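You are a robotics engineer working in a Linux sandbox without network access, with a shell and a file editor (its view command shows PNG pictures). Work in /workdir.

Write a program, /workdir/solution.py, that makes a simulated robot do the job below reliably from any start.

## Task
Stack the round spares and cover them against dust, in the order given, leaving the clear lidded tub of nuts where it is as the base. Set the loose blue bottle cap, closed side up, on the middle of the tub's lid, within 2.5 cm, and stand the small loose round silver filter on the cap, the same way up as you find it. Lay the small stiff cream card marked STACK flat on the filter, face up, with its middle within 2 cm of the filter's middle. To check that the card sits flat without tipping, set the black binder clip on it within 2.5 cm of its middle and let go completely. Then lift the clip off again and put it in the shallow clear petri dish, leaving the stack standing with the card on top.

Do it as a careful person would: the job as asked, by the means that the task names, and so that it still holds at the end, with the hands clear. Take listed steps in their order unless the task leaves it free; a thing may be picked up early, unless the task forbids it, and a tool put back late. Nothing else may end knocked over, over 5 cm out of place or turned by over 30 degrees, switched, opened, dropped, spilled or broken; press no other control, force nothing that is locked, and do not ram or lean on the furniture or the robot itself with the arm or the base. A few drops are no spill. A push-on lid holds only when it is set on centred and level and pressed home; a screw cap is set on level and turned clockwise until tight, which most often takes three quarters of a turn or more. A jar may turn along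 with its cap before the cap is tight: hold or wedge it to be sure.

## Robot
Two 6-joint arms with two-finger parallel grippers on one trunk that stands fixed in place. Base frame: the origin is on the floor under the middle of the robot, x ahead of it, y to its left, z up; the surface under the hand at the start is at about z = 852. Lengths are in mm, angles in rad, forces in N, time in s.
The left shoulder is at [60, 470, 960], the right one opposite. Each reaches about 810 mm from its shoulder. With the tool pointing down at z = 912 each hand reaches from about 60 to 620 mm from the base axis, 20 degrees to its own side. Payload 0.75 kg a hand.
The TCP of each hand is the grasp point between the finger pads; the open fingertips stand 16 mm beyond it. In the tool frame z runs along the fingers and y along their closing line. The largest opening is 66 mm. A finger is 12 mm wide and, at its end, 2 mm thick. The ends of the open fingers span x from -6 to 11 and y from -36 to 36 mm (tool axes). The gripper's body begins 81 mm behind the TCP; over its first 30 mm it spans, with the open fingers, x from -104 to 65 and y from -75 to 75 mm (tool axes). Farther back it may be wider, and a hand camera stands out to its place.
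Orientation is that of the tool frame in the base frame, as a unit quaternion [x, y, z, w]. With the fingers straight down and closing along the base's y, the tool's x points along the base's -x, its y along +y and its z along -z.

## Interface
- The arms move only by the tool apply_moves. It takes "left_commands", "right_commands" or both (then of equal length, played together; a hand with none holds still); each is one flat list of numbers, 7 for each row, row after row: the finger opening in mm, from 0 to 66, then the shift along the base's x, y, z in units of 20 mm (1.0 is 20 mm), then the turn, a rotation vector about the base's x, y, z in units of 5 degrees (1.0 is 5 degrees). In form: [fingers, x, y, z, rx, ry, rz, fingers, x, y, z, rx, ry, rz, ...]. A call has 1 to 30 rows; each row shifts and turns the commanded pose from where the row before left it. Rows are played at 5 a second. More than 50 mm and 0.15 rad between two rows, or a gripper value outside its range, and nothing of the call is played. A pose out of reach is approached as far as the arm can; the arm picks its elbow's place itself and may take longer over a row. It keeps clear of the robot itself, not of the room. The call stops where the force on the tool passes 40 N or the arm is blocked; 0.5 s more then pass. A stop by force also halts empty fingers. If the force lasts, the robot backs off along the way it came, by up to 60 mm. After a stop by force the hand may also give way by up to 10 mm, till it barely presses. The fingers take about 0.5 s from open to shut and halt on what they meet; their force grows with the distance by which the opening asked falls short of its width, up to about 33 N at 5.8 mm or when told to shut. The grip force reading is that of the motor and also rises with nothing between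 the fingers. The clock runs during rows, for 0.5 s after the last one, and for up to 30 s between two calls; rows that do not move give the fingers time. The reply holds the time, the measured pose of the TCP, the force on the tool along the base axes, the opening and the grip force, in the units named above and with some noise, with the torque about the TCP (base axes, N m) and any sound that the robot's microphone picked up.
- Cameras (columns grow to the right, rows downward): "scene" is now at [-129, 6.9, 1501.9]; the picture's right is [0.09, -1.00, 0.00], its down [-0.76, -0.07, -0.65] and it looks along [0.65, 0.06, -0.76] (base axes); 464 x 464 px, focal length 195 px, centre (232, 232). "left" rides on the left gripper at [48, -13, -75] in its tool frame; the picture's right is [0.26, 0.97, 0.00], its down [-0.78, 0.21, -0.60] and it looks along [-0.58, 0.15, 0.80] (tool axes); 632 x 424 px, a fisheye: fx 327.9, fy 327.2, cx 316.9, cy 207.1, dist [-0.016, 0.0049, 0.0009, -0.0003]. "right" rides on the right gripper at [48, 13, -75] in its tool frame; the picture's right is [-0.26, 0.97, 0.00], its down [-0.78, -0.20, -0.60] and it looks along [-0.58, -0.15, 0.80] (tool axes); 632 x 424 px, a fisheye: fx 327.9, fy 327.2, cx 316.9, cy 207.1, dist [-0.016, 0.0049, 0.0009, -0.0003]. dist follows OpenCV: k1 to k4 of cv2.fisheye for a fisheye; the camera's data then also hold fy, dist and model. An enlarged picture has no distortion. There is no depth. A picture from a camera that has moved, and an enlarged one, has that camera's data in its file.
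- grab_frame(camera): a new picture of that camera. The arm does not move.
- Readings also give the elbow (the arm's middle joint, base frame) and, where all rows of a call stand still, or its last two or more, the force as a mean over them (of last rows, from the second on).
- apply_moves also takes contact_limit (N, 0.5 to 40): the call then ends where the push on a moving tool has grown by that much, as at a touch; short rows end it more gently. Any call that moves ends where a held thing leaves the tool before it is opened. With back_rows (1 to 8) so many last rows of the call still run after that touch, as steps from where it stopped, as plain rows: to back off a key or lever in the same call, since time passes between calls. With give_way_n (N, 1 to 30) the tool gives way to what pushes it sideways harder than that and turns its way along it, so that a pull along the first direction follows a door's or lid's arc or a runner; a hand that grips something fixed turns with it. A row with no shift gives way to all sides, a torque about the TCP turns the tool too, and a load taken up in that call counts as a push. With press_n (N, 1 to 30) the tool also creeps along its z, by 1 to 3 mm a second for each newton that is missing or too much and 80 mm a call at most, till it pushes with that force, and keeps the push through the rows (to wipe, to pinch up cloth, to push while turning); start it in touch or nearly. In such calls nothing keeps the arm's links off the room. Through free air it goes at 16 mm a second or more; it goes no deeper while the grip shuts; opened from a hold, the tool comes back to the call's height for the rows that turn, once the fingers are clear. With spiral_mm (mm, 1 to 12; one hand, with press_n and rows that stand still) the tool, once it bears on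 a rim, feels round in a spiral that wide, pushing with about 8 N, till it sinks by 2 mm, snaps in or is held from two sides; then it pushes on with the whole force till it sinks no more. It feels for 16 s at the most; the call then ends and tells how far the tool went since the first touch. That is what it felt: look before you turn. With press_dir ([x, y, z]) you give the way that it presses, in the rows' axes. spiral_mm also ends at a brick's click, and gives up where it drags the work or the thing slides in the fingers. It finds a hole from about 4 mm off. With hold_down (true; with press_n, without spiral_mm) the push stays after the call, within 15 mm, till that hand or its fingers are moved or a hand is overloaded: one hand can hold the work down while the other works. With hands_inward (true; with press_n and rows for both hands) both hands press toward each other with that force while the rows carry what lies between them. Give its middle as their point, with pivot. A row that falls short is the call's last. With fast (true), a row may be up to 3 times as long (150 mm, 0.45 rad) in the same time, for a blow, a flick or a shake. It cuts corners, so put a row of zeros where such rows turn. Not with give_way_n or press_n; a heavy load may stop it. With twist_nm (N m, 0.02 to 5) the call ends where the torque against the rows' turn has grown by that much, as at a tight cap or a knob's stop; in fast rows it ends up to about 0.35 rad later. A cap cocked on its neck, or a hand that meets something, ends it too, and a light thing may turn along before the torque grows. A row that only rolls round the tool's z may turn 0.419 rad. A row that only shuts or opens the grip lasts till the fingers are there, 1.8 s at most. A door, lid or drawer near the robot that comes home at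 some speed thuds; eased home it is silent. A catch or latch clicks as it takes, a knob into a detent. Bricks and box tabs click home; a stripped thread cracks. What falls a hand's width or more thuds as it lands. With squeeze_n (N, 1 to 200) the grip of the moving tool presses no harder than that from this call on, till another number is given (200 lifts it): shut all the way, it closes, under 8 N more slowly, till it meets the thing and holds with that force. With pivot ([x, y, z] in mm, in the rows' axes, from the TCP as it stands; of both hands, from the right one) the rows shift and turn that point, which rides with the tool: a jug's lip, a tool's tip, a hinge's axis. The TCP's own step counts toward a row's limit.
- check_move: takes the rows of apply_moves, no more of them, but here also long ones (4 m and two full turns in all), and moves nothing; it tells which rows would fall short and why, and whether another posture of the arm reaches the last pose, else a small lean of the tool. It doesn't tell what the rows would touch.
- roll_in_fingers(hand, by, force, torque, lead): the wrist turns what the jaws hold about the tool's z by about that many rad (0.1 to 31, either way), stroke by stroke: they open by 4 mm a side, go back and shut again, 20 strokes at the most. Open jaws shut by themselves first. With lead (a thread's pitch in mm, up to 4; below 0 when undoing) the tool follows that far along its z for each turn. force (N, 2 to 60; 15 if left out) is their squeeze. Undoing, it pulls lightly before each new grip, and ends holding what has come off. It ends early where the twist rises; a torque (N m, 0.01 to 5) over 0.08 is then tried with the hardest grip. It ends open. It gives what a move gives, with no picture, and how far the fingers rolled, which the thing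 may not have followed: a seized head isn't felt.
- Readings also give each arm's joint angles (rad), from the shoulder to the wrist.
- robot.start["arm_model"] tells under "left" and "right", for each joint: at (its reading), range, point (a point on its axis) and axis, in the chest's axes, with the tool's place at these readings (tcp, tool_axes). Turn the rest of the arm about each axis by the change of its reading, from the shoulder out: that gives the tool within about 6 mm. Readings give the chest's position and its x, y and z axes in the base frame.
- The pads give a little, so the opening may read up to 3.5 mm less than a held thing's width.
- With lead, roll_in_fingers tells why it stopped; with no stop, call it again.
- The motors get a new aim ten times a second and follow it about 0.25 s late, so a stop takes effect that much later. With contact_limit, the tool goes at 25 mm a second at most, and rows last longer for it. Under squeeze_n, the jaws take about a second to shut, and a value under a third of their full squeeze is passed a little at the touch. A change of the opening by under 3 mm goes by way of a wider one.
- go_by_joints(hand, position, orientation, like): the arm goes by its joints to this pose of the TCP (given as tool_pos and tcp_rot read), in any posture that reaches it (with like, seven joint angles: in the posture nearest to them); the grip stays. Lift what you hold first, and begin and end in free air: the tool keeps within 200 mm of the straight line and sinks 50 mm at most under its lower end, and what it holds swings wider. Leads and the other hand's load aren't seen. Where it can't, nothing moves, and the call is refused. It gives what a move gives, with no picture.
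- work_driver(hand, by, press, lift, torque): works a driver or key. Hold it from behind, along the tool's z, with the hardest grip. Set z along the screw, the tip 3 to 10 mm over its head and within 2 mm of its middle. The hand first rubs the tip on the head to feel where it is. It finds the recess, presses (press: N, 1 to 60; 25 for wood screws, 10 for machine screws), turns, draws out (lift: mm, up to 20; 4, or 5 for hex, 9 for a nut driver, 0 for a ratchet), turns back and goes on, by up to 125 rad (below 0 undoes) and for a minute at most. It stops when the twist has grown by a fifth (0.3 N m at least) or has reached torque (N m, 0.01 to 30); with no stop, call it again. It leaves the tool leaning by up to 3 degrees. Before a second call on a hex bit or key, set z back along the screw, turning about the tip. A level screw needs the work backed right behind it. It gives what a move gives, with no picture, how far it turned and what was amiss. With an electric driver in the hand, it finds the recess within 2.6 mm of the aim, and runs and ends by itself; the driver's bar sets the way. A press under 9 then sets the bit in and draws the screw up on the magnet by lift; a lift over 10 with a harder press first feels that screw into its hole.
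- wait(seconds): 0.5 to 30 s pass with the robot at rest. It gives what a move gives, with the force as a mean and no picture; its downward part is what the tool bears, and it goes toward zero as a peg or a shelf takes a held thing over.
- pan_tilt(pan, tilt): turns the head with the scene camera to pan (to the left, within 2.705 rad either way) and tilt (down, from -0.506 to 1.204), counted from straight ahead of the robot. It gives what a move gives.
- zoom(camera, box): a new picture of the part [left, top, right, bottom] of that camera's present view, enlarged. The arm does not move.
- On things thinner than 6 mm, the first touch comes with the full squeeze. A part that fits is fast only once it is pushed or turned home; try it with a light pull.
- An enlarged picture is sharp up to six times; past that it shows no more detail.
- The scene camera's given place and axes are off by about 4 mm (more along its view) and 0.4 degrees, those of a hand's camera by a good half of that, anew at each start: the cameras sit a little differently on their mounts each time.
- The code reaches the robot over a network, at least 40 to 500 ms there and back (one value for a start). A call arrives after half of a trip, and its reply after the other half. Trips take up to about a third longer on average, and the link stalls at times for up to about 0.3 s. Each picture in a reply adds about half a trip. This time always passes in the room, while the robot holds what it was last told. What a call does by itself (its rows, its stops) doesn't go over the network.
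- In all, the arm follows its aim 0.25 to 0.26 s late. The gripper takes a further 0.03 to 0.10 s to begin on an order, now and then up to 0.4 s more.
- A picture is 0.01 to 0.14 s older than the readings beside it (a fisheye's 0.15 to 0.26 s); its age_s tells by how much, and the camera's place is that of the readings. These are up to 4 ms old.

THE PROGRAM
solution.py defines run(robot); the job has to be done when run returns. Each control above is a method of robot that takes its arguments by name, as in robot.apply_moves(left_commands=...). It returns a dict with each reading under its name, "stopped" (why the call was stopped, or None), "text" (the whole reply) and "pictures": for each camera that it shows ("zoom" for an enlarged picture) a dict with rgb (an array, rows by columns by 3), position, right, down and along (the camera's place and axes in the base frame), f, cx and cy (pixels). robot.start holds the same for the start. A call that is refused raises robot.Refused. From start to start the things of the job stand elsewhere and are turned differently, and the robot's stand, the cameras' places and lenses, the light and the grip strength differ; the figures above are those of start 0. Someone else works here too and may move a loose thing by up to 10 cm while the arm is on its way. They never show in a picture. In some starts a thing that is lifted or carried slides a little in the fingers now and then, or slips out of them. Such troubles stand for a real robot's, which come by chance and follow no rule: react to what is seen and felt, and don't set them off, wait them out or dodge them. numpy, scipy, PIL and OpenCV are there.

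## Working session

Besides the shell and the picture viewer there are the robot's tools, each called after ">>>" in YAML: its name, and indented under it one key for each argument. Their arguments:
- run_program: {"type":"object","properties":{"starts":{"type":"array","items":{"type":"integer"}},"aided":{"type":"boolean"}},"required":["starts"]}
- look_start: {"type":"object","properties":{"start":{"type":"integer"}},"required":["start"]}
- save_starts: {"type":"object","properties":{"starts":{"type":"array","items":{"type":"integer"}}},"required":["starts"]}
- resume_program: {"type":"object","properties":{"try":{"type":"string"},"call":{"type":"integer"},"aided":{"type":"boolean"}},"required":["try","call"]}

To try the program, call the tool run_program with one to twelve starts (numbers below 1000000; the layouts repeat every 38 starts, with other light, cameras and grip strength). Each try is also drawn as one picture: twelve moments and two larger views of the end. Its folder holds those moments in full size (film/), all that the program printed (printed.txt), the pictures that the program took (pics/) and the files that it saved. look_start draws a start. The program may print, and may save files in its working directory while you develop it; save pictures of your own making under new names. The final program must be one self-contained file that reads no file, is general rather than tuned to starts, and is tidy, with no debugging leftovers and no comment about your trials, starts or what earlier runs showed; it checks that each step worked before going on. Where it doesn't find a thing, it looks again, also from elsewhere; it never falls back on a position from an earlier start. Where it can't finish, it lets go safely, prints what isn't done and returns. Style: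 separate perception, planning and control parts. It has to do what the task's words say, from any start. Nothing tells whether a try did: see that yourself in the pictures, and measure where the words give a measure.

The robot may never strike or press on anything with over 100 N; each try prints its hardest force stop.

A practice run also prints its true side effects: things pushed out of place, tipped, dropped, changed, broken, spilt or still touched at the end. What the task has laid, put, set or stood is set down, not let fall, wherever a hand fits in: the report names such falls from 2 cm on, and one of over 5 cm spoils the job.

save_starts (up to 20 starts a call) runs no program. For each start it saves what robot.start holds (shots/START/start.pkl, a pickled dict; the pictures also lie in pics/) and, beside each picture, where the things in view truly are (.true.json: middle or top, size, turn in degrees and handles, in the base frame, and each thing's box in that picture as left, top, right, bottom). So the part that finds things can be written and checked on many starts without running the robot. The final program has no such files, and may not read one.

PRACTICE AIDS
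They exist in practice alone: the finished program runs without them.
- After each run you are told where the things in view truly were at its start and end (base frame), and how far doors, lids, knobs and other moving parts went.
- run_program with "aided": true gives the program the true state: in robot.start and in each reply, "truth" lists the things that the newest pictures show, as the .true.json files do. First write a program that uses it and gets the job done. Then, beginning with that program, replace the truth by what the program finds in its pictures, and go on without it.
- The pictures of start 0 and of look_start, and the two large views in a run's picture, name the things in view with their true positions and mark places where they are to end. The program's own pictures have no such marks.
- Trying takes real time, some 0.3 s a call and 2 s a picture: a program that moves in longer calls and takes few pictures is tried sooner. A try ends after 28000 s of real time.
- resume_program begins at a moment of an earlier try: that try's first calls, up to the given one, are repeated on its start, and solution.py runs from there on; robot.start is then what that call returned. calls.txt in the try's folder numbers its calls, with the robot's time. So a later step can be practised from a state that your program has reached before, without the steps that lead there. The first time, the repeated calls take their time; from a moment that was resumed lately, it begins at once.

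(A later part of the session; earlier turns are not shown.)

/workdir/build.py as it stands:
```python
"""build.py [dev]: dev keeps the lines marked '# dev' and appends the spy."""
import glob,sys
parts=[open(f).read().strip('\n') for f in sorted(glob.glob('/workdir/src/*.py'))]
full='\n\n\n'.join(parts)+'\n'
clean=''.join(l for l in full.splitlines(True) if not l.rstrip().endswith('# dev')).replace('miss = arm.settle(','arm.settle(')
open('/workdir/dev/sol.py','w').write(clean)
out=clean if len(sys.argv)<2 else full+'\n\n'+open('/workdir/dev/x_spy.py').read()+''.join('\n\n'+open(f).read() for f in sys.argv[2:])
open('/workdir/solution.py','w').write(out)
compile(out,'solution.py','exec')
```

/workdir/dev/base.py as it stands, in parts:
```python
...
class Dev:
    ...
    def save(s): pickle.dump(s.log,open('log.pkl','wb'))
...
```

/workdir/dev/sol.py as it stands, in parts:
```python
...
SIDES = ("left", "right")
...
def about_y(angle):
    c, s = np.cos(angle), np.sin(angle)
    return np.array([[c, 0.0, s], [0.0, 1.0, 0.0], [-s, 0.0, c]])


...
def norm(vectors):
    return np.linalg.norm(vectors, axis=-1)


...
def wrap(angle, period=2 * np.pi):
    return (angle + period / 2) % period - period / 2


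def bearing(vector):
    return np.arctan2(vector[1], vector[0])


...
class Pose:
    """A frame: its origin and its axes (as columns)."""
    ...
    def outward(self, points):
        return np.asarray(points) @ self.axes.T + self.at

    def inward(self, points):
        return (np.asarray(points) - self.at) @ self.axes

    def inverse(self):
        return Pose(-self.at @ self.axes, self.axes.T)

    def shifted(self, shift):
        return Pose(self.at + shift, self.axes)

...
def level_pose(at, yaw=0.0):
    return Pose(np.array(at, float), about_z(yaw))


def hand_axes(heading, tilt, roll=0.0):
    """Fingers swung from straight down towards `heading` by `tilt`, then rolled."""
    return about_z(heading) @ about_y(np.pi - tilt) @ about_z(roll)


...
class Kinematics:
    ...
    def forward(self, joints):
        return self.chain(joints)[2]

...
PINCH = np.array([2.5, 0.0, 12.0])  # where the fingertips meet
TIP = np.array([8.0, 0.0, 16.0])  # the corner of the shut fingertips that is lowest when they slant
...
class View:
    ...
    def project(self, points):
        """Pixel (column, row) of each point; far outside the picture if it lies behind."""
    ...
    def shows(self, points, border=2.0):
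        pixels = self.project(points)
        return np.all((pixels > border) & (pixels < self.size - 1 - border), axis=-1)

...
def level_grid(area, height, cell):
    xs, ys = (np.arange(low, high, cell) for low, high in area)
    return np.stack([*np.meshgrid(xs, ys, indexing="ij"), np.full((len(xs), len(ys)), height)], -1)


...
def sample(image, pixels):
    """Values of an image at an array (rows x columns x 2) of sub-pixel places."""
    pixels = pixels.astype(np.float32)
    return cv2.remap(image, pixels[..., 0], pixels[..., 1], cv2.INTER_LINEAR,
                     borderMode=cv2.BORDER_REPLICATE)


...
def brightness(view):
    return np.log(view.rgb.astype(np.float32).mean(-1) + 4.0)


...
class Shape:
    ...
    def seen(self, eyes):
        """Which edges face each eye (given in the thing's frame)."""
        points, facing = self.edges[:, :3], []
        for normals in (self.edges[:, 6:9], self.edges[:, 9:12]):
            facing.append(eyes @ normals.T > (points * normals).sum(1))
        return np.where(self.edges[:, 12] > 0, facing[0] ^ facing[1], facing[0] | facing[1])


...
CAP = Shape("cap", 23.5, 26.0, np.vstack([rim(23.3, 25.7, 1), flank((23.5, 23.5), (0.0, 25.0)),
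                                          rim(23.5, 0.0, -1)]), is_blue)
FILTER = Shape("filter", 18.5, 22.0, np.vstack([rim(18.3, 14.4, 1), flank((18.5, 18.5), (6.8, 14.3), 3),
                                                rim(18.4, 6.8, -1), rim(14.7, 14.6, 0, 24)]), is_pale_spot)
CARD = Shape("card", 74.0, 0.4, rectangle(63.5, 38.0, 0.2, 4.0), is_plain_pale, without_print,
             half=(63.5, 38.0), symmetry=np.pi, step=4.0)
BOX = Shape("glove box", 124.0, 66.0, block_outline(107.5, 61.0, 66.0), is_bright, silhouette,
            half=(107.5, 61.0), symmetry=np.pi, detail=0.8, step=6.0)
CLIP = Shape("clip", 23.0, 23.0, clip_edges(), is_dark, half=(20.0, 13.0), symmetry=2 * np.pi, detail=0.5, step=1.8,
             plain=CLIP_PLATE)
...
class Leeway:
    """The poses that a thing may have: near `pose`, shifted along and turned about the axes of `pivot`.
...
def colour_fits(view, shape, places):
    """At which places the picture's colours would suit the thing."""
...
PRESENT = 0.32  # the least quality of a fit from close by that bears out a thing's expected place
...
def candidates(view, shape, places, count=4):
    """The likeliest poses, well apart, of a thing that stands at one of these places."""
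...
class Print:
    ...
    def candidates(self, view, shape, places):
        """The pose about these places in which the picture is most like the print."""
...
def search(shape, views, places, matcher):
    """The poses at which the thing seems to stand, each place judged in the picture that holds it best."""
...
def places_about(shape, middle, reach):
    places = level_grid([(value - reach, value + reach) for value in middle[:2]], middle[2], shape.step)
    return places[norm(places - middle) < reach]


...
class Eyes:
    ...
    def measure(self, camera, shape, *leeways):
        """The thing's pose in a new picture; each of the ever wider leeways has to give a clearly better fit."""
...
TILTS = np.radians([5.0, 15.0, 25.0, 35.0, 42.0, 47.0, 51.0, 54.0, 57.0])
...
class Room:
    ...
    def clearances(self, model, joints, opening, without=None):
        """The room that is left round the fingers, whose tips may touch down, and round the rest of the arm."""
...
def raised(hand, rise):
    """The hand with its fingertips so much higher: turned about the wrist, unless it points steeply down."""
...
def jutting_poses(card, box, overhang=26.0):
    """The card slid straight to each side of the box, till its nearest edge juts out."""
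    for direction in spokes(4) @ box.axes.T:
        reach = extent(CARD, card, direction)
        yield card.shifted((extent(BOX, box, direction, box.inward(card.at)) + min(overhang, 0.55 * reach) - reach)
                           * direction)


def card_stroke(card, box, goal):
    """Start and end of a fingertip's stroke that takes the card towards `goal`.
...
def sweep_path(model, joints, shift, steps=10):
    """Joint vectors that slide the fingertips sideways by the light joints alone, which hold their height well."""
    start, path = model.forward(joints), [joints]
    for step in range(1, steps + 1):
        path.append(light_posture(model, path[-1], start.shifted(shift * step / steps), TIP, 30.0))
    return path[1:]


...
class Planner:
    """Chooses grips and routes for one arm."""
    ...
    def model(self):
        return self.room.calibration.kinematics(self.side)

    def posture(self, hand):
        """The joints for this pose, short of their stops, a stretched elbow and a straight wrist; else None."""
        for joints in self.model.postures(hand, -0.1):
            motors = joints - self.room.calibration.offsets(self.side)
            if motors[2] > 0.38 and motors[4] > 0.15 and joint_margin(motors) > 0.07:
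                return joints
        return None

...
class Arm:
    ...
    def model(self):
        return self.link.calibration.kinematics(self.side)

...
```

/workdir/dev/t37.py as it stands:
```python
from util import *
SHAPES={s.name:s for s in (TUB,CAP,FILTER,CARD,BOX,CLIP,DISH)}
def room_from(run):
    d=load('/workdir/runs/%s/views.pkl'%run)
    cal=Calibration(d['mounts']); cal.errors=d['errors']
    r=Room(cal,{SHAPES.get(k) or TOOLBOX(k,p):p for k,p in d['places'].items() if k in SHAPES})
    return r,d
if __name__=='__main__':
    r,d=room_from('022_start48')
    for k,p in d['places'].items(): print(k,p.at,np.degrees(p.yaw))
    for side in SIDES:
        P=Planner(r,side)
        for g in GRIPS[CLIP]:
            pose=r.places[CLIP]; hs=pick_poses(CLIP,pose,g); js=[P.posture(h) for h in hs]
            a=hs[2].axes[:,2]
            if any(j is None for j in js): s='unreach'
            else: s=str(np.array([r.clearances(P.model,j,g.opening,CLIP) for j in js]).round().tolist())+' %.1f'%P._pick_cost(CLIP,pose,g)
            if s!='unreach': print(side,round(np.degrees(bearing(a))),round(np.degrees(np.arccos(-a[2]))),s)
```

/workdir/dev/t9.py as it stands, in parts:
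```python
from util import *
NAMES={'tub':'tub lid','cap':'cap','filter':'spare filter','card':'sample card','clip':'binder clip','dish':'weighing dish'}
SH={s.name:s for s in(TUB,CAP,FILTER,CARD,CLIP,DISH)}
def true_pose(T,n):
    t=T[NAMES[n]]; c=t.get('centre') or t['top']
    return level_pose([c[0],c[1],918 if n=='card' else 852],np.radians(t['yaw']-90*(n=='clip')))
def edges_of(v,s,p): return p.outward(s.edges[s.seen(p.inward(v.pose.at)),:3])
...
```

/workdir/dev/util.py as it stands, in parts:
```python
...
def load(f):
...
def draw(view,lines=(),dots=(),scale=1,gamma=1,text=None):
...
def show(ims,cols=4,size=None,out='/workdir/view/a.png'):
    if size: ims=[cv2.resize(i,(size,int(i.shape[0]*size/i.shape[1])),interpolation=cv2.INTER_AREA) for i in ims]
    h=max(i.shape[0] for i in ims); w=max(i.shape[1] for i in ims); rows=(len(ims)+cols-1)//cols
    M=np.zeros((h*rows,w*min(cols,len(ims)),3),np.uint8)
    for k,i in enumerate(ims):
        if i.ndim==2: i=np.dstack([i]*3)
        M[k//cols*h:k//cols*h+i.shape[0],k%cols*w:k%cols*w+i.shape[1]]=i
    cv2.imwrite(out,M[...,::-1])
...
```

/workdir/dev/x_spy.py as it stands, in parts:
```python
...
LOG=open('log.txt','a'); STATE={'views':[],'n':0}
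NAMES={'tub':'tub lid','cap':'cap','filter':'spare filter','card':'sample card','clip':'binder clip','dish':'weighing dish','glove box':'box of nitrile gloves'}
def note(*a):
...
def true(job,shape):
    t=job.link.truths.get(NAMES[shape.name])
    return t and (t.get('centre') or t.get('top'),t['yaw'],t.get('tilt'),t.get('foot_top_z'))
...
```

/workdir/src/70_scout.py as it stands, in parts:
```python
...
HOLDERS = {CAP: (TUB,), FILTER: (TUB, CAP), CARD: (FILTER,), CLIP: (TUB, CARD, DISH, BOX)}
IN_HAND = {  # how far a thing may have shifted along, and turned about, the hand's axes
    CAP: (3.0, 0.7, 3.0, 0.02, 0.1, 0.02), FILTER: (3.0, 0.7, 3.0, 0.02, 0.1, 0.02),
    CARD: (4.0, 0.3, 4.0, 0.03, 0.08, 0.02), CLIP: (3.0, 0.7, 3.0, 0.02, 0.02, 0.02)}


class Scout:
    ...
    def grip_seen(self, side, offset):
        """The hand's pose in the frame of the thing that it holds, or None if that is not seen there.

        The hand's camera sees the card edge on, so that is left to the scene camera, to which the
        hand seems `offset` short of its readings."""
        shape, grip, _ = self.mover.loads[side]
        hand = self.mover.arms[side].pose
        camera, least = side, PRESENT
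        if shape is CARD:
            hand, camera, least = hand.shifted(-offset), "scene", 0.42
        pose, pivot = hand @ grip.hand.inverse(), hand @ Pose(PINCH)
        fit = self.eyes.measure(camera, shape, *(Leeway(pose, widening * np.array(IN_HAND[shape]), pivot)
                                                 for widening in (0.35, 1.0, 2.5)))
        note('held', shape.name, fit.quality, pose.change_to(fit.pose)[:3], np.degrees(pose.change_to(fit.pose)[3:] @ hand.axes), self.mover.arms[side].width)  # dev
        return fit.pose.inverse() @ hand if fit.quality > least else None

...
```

```bash
cd /workdir; python3 - <<'E'
import re
p='src/70_scout.py'; s=open(p).read()
s=s.replace('''IN_HAND = {  # how far a thing may have shifted along, and turned about, the hand's axes
    CAP: (3.0, 0.7, 3.0, 0.02, 0.1, 0.02), FILTER: (3.0, 0.7, 3.0, 0.02, 0.1, 0.02),
    CARD: (4.0, 0.3, 4.0, 0.03, 0.08, 0.02), CLIP: (3.0, 0.7, 3.0, 0.02, 0.02, 0.02)}
''','''SIGHT = Pose(PINCH, about_y(-0.48))  # in the hand's frame, with z along the line of sight of its camera
IN_HAND = {  # how far a thing may have shifted along, and turned about, those axes
    CAP: (3.0, 0.7, 1.2, 0.02, 0.1, 0.02), FILTER: (3.0, 0.7, 1.2, 0.02, 0.1, 0.02),
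    CARD: (4.0, 0.3, 4.0, 0.03, 0.08, 0.02), CLIP: (3.0, 0.5, 0.6, 0.008, 0.008, 0.008)}
''')
s=s.replace('''        camera, least = side, PRESENT
        if shape is CARD:
            hand, camera, least = hand.shifted(-offset), "scene", 0.42
        pose, pivot = hand @ grip.hand.inverse(), hand @ Pose(PINCH)
        fit = self.eyes.measure(camera, shape, *(Leeway(pose, widening * np.array(IN_HAND[shape]), pivot)
                                                 for widening in (0.35, 1.0, 2.5)))
''','''        camera, least, spreads = side, PRESENT, np.outer((0.35, 1.0, 2.5), IN_HAND[shape])
        if shape is CARD:
            hand, camera, least = hand.shifted(-offset), "scene", 0.42
        else:  # things slide down, across the line of sight; a fit far along that line would be a false one
            spreads[:, 2] = IN_HAND[shape][2]
        pose = hand @ grip.hand.inverse()
        fit = self.eyes.measure(camera, shape, *(Leeway(pose, spread, hand @ SIGHT) for spread in spreads))
''')
open(p,'w').write(s)
E
python3 build.py dev; cd dev; cat > t56.py <<'E'
from t37 import *
r,d=room_from('028_start71')
for k,p in d['places'].items(): print(k,p.at,np.degrees(p.yaw))
card,box=r.places[CARD],r.places[BOX]; print(box.inward(card.at))
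for goal in jutting_poses(card,box):
    start,end=card_stroke(card,box,goal); print('goal',goal.at-card.at,start,end)
    for side in SIDES:
        P=Planner(r,side)
        for sd,sw,tilt in product((-0.5,0.5),np.linspace(-.5,.5,5),TILTS[[1,3,5,6]]):
            axes=hand_axes(bearing(end-start)+sd*np.pi+sw,tilt); hand=Pose(start-axes@TIP,axes); j=P.posture(hand)
            if j is None or norm(goal.at-card.at-[-33,0,0])>3: continue
            last=P.model.forward(sweep_path(P.model,j,end-start,2)[-1])
            cs=[raised(p,x) for x in (30.,0.) for p in (hand,last)]; js=[P.posture(c) for c in cs]
            print(side,sd,sw,round(np.degrees(tilt)),j.round(2),'miss %.1f'%norm(last.outward(TIP)-end),[None if q is None else np.round(r.clearances(P.model,q,0.,CARD)).tolist() for q in js])
E
python3 t56.py
```

```text
toolbox [ 737.21 -486.36  851.8 ] 0.0
dish [374.62  83.09 851.8 ] 0.0
card [642.23 -19.12 917.8 ] -0.07422658620296627
clip [495.69 -21.53 851.8 ] 38.02424893127682
tub [655.98 152.86 851.8 ] 0.0
cap [660.49 153.83 973.8 ] -45.86484854029981
filter [659.94 153.99 999.8 ] -37.57976398924751
glove box [633.03 -54.61 851.8 ] 89.70285576965672
[35.54 -9.02 66.  ]
goal [ 0.28 54.85  0.  ] [641.96 -70.12 917.8 ] [642.28  -9.12 917.8 ]
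goal [-32.52   0.17   0.  ] [682.21 -19.32 917.8 ] [592.21 -18.86 917.8 ]
goal [  -0.65 -125.94    0.  ] [642.49  31.88 917.8 ] [642.18 -29.12 917.8 ]
goal [14.48 -0.08  0.  ] [586.73 -18.83 917.8 ] [676.73 -19.29 917.8 ]
```

```bash
cd /workdir; grep -n "card\|glove" runs/028_start71/log.txt | cut -c1-230; ls runs | grep "start33"; grep -h "slide\|pressed\|slid" runs/*start33/log.txt | cut -c1-250; ls runs/028_start71; python3 - <<'E'
import json,glob
for n in (33,71):
    for f in glob.glob('/workdir/shots/%d/**/*scene*.true.json'%n,recursive=True):
        for t in json.load(open(f)):
            if any(k in t['name'] for k in('card','glove','tub lid','clip')): print(n,t)
E
```

```text
10:[49 t71 v3] search card scene [(0.43, [597.0, -11.0, 918.0]), (0.42, [655.0, -11.0, 918.0]), (0.42, [623.0, 15.0, 918.0])]
11:[52 t71 v6] again card [(0.46, [630.0, 15.0, 918.0]), (0.42, [630.0, 15.0, 918.0]), (0.41, [597.0, -11.0, 918.0])]
12:[61 t71 v6] search card scene [(0.43, [623.0, 15.0, 918.0]), (0.41, [629.0, -99.0, 918.0]), (0.41, [655.0, -11.0, 918.0])]
13:[64 t71 v9] again card [(0.45, [630.0, 15.0, 918.0]), (0.43, [655.0, -11.0, 918.0]), (0.41, [630.0, 15.0, 918.0])]
14:[70 t96 v9] search card right [(0.6, [642.0, -19.0, 918.0]), (0.58, [642.0, -19.0, 918.0]), (0.41, [642.0, -109.0, 918.0])]
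15:[71 t96 v9] search glove box scene [(0.36, [633.0, -55.0, 852.0]), (0.28, [695.0, -7.0, 852.0]), (0.26, [695.0, -54.0, 852.0])]
16:[74 t96 v12] again glove box [(0.35, [633.0, -55.0, 852.0]), (0.28, [633.0, -30.0, 852.0]), (0.28, [695.0, -7.0, 852.0])]
63:[133 t207 v40] scene glove box 0.41 [-0.04 -0.08  0.  ] 0.01
64:[133 t207 v40] plan card inf
78:<run_path>.Trouble: no hand can bring the card to the filter
015_start33
calls.txt
film
film.png
log.txt
pics
printed.txt
solution.py
views.pklTraceback (most recent call last):
  File "<stdin>", line 5, in <module>
  File "<stdin>", line 5, in <genexpr>
TypeError: string indices must be integers, not 'str'
```

View /workdir/runs/028_start71/film.png

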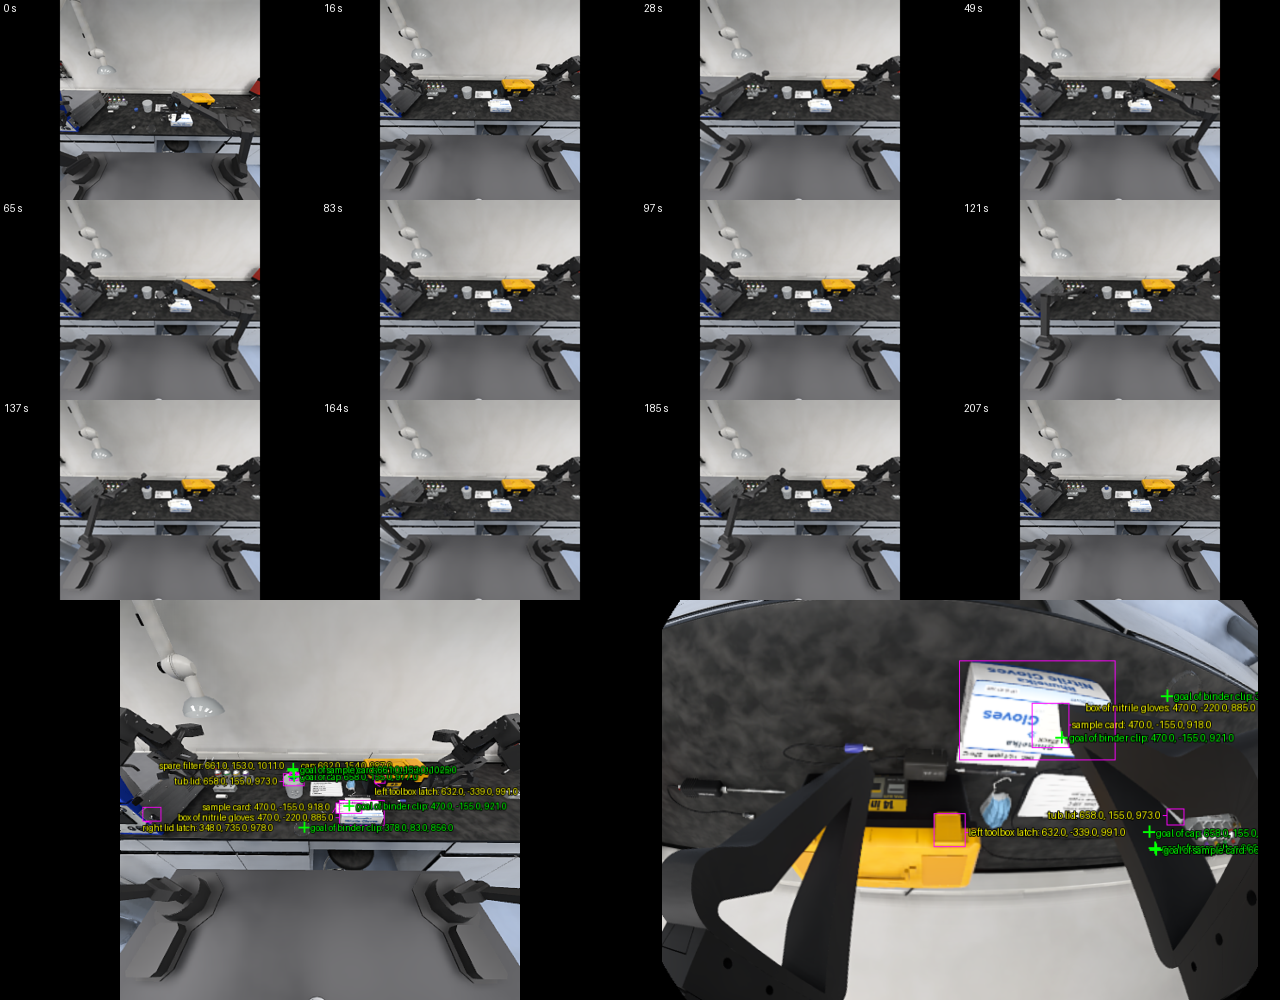

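```bash
cd /workdir/dev; cat t42.py t44.py t45.py; cat > t57.py <<'E'
from t9 import *
d=load('/workdir/runs/028_start71/views.pkl'); T=d['looks'][0]['truth']; print(T['sample card'],T['box of nitrile gloves'])
tp=level_pose([470,-155,918],np.radians(T['sample card']['yaw'])); ims=[]
for v in d['survey']:
    if v.shows(tp.at):
        print(colour_fits(v,CARD,np.array([tp.at]*2)),[(round(f.quality,2),f.pose.at.round()) for f in candidates(v,CARD,places_about(CARD,tp.at,20.))])
        ims+= [draw(v,gamma=2),draw(v,dots=[edges_of(v,CARD,tp)])]
show(ims,2,700)
E
python3 t57.py
```

```text
from t14 import *
import re
def surveys():
    seen={}
    for f in sorted(glob.glob('/workdir/runs/*/views.pkl'),reverse=True):
        n=int(re.search(r'start(\d+)',f).group(1))
        if n in seen: continue
        try: d=load(f)
        except Exception as e: continue
        if not isinstance(d,dict) or not d.get('survey'): continue
        T={}
        same=[m for m in map(int,os.listdir('/workdir/shots')) if m%38==n%38]
        for m in same: T.update(truths(m))
        if n%38==7: T['binder clip']={'centre':[581,-223,858],'yaw':0}
        if not all(v in T for v in NAMES.values()): continue
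        seen[n]=1
        yield n,d['survey'],T,d['errors'][36]+852
if __name__=='__main__':
    S=list(surveys()); pickle.dump(S,open('surveys.pkl','wb')); print(len(S),sorted(s[0] for s in S))
from t14 import *
from multiprocessing import Pool
S=pickle.load(open('surveys.pkl','rb'))
def one(a):
    name,k=a; s=SH[name]; n,tiles,T,b=S[k]; tp=true_pose(T,name)
    G=level_grid(SEARCH_AREA,b+66*(name=='card'),s.step).reshape(-1,3)
    F=sorted(search(s,tiles,G,candidates),key=lambda f:-f.quality)
    ok=lambda f: norm((f.pose.at-tp.at)[:2])<14 and (not s.symmetry or abs(wrap(f.pose.yaw-tp.yaw,s.symmetry))<.3)
    good=[f for f in F if ok(f)]; bad=[f for f in F if not ok(f)]
    return n,good[0].quality if good else 0,bad[0].quality if bad else 0,(bad[0].pose.at-tp.at)[:2].round().tolist() if bad else None
if __name__=='__main__':
  with Pool(2) as P:
    for name in sys.argv[1:] or SH:
        t0=time.time(); R=P.map(one,[(name,k) for k in range(len(S))])
        print(name,'thr',CONVINCING[SH[name]],'%.0fs'%(time.time()-t0),'\n  lowest true',[(n,round(float(g),2)) for n,g,_,_ in sorted(R,key=lambda r:r[1])[:6]],'\n  highest false',[(n,round(float(f),2),round(float(g),2),w) for n,g,f,w in sorted(R,key=lambda r:-r[2])[:5]],flush=True)
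from t14 import *
S={s[0]:s for s in pickle.load(open('surveys.pkl','rb'))}
name=sys.argv[1]; s=SH[name]; ims=[]
for a in sys.argv[2:]:
    n,tiles,T,b=S[int(a[:-1])]; tp=true_pose(T,name); F=[]
    G=level_grid(SEARCH_AREA,b+66*(name=='card'),s.step).reshape(-1,3)
    F=sorted(search(s,tiles,G,lambda v,s,p:[(f,v) for f in candidates(v,s,p)]),key=lambda f:-f[0].quality)
    ok=lambda f: norm((f.pose.at-tp.at)[:2])<14 and (not s.symmetry or abs(wrap(f.pose.yaw-tp.yaw,s.symmetry))<.3)
    f,v=[x for x in F if ok(x[0])==(a[-1]=='t')][0]
    ims.append(crop(v,s,f.pose,330,text='%s %.2f'%(a,f.quality),gamma=1,m=1.0))
show(ims,4)
{'name': 'sample card', 'centre': [470.0, -155.0, 918.0], 'size': [127.0, 76.0, 0.0], 'yaw': -90.0, 'tilt': 0, 'foot_top_z': [918.0, 918.0]} {'name': 'box of nitrile gloves', 'centre': [470.0, -220.0, 885.0], 'size': [215.0, 122.0, 66.0], 'yaw': -90.0, 'tilt': 0, 'foot_top_z': [852.0, 918.0]}
[ True  True] [(np.float64(0.36), array([ 484., -154.,  918.])), (np.float64(0.35), array([ 466., -154.,  918.])), (np.float64(0.25), array([ 462., -151.,  918.])), (np.float64(0.23), array([ 459., -151.,  918.]))]
[ True  True] [(np.float64(0.3), array([ 466., -154.,  918.])), (np.float64(0.32), array([ 484., -154.,  918.])), (np.float64(0.22), array([ 455., -154.,  918.])), (np.float64(0.18), array([ 466., -151.,  918.]))]
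[ True  True] [(np.float64(0.34), array([ 466., -154.,  918.])), (np.float64(0.34), array([ 484., -154.,  918.])), (np.float64(0.23), array([ 454., -154.,  918.])), (np.float64(0.15), array([ 478., -171.,  918.]))]
[ True  True] [(np.float64(0.35), array([ 466., -154.,  918.])), (np.float64(0.32), array([ 484., -154.,  918.])), (np.float64(0.22), array([ 454., -154.,  918.])), (np.float64(0.17), array([ 466., -152.,  918.]))]
```

View /workdir/view/a.png

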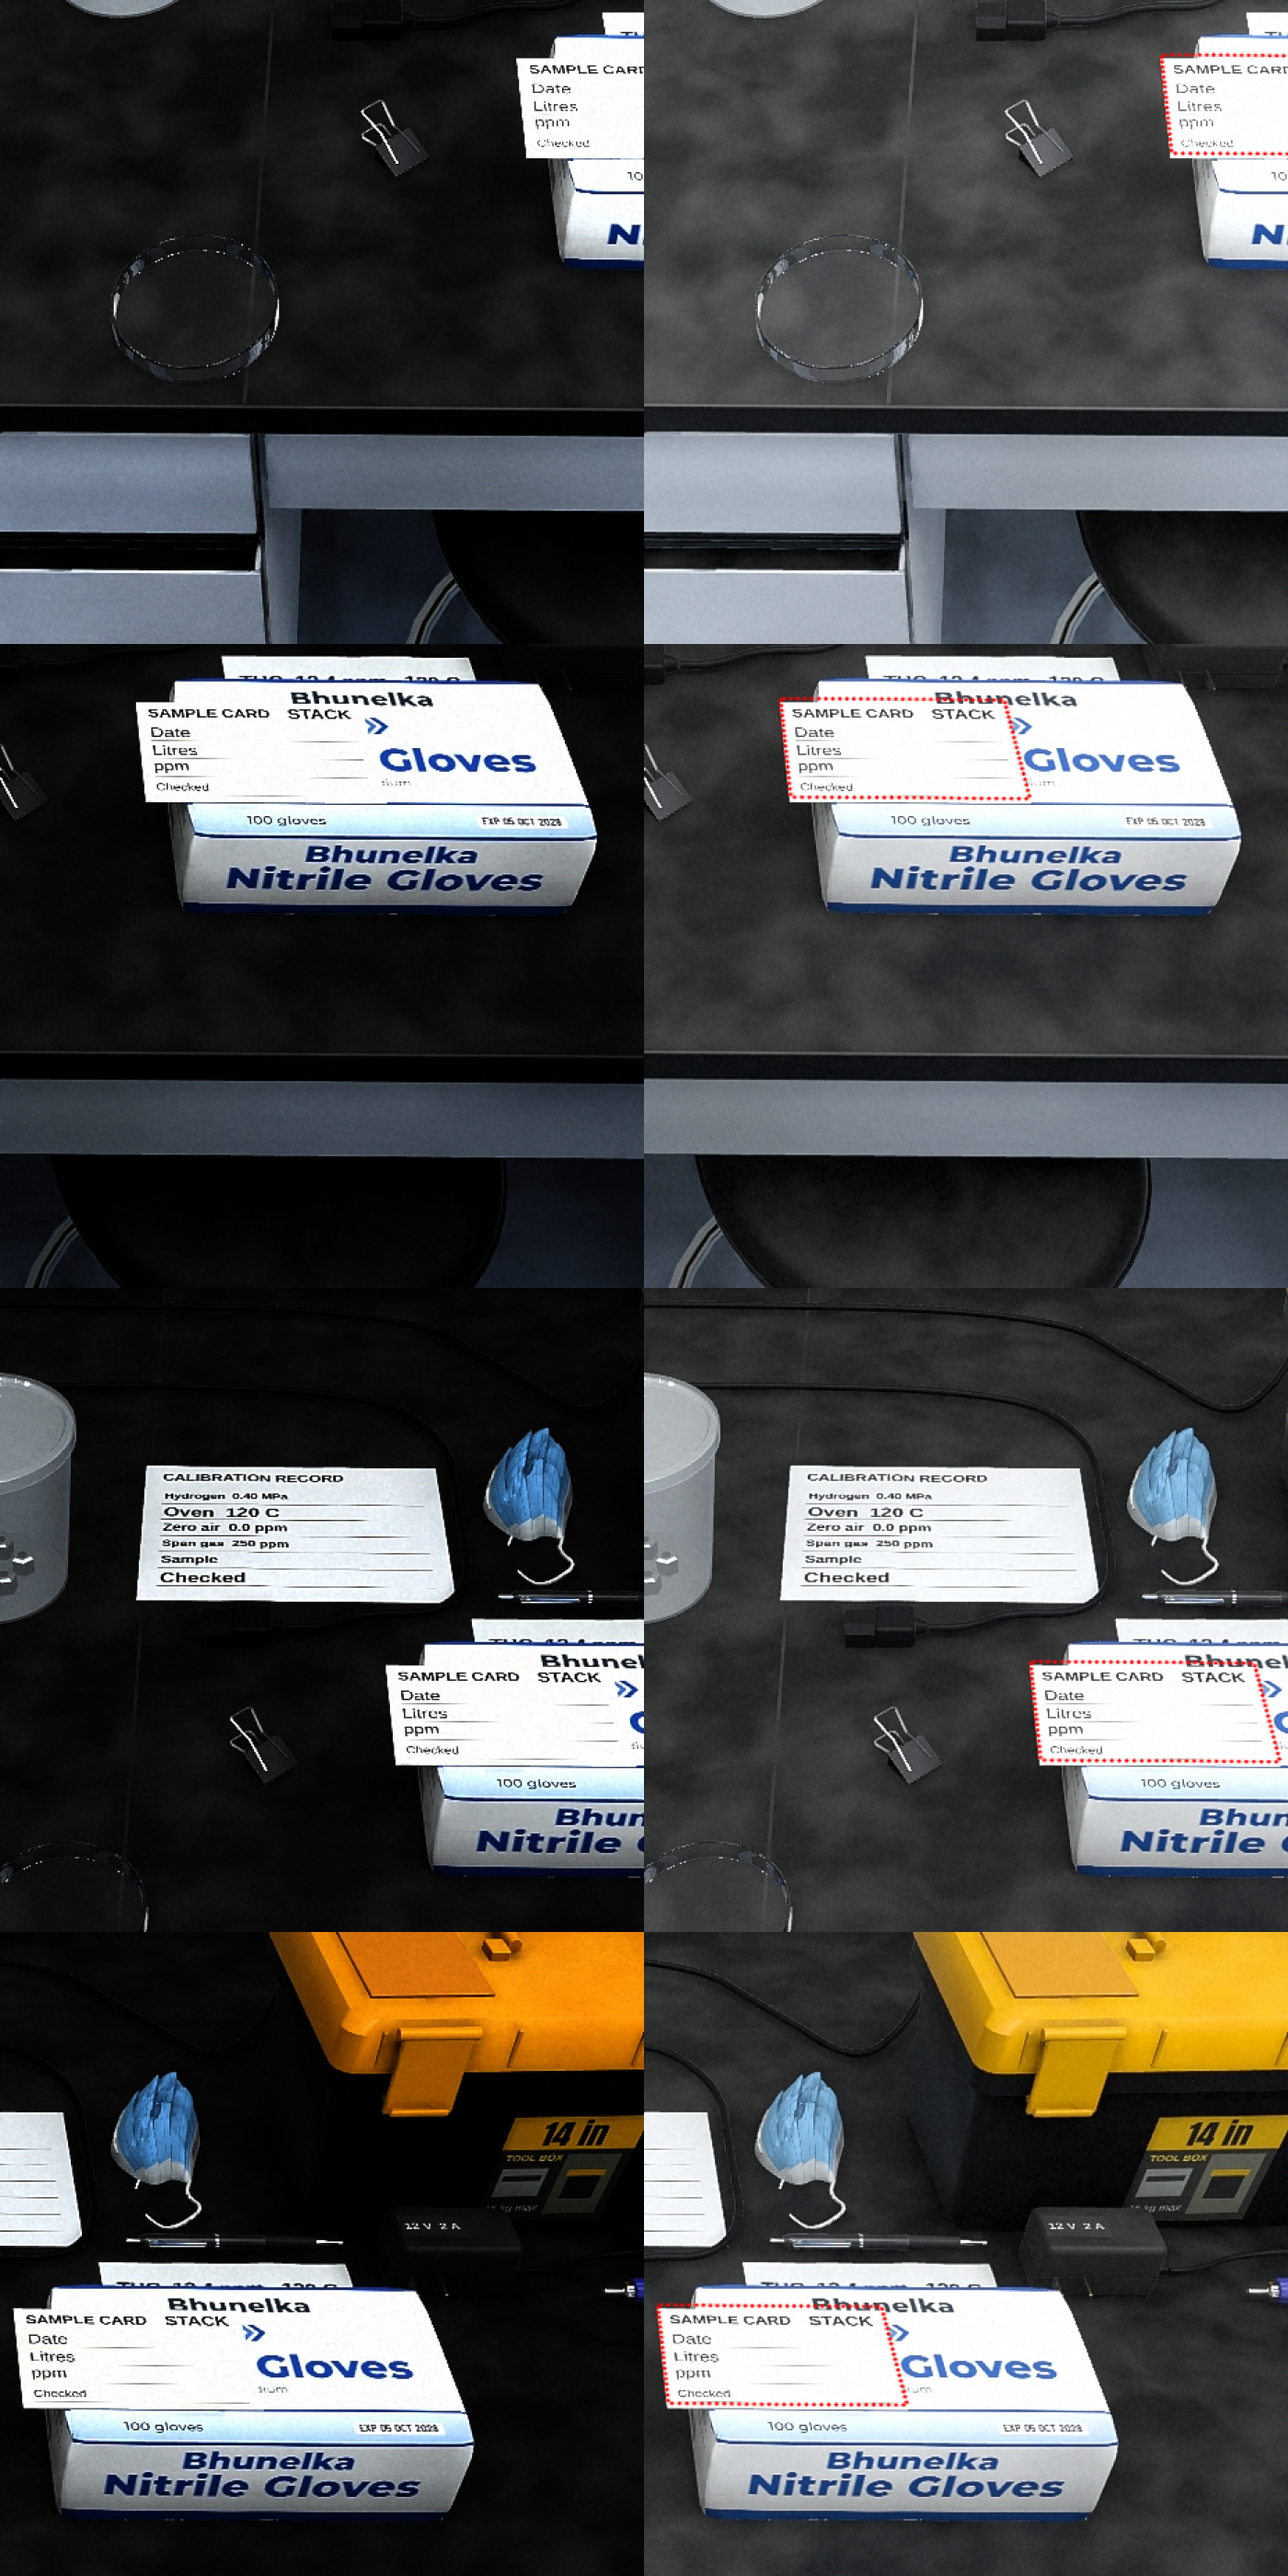

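```bash
cd /workdir/dev; cat > t58.py <<'E'
from t9 import *
import re
S=[]; seen=set()
for f in sorted(glob.glob('/workdir/runs/*/views.pkl'),reverse=True):
    n=int(re.search(r'start(\d+)',f).group(1))
    if n in seen: continue
    try: d=load(f)
    except Exception: continue
    if not isinstance(d,dict) or not d.get('survey') or not d.get('looks'): continue
    T=d['looks'][0]['truth']
    if not all(v in T for v in list(NAMES.values())+['box of nitrile gloves']):
        T={**d['looks'][min(12,len(d['looks'])-1)]['truth'],**T}
        if not all(v in T for v in list(NAMES.values())+['box of nitrile gloves']): print('skip',n); continue
    seen.add(n); S.append((n,d['survey'],T,d['errors'][36]+852))
pickle.dump(S,open('surveys.pkl','wb')); print(len(S),sorted(seen))
ims=[]; G=level_grid([(-70,70),(-44,44)],0,0.5)
for n,tiles,T,b in sorted(S,key=lambda s:s[0])[:64]:
    tp=true_pose(T,'card'); v=min(tiles,key=lambda v:np.abs(v.project(tp.at)-v.size/2).max())
    im=sample(v.rgb,v.project(tp.outward(G))).transpose(1,0,2)[::-1].copy(); cv2.putText(im,str(n),(200,170),0,.6,(255,0,0),2); ims.append(im)
show(ims,8,200)
E
python3 t58.py
```

```text
63 [0, 1, 2, 3, 4, 5, 6, 7, 8, 9, 10, 11, 12, 13, 14, 16, 17, 18, 19, 20, 21, 23, 25, 26, 27, 28, 29, 30, 31, 33, 34, 35, 37, 38, 39, 40, 41, 42, 43, 44, 45, 46, 47, 48, 49, 50, 51, 52, 53, 54, 55, 56, 57, 59, 61, 63, 64, 65, 66, 69, 71, 75, 76]
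```

View /workdir/view/a.png

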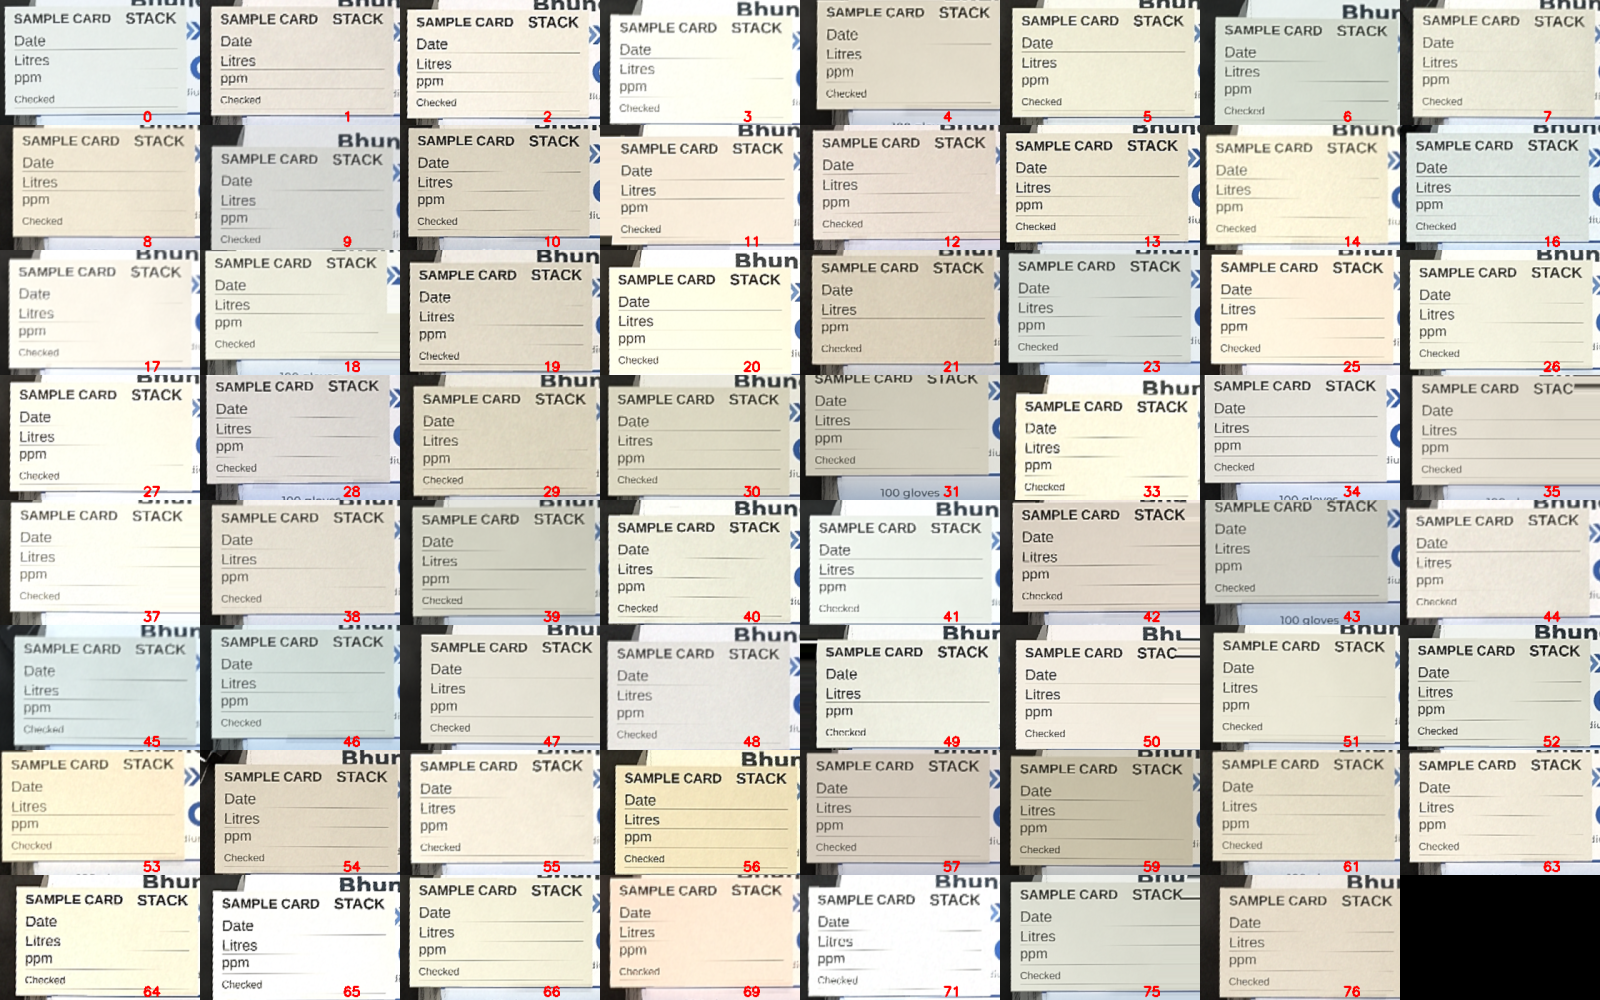

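```bash
cd /workdir/dev; cat > t59.py <<'E'
from t9 import *
S=pickle.load(open('surveys.pkl','rb')); G=level_grid([(-66,66),(-40,40)],0,0.25); acc=[]
for n,tiles,T,b in S:
    tp=true_pose(T,'card'); tp=Pose(np.r_[tp.at[:2],b+66],tp.axes); v=min(tiles,key=lambda v:np.abs(v.project(tp.at)-v.size/2).max())
    if not v.shows(tp.outward(CARD.edges[:,:3])).all(): continue
    f=max(candidates(v,CARD,places_about(CARD,tp.at,18.)),key=lambda f:f.quality)
    if f.quality<.7: continue
    p=level_pose(f.pose.at,tp.yaw+wrap(f.pose.yaw-tp.yaw,np.pi))
    im=sample(brightness(v),v.project(p.outward(G))); acc.append(np.median(im)-im)
A=np.median(acc,0); print(len(acc)); np.save('print.npy',A)
M=cv2.morphologyEx((A>.22).astype(np.uint8),cv2.MORPH_CLOSE,np.ones((7,1),np.uint8)); M[:14]=M[-14:]=0; M[:,:12]=M[:,-12:]=0
k,lab,st,_=cv2.connectedComponentsWithStats(M)
for y,x,h,w,a in st[1:]:
    if a>60: print('x %.1f %.1f  y %.1f %.1f ink %.2f'%(-66+x/4,-66+(x+w)/4,-40+y/4,-40+(y+h)/4,A[x:x+w,y:y+h].mean()))
im=np.clip(255-A*200,0,255).astype(np.uint8).T[::-1]; show([cv2.resize(im,None,fx=1.5,fy=1.5)],1)
E
python3 t59.py
```

```text
12
x -57.0 -29.0  y -29.8 -24.5 ink 0.23
x -56.8 -38.2  y -17.0 -9.5 ink 0.27
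x -56.8 -18.2  y 26.0 33.2 ink 0.43
x -56.5 -32.2  y -3.5 4.0 ink 0.24
x -56.5 -35.0  y 10.2 18.0 ink 0.29
x -15.5 11.0  y 26.0 33.2 ink 0.44
x 21.5 56.5  y 25.2 33.8 ink 0.42
```

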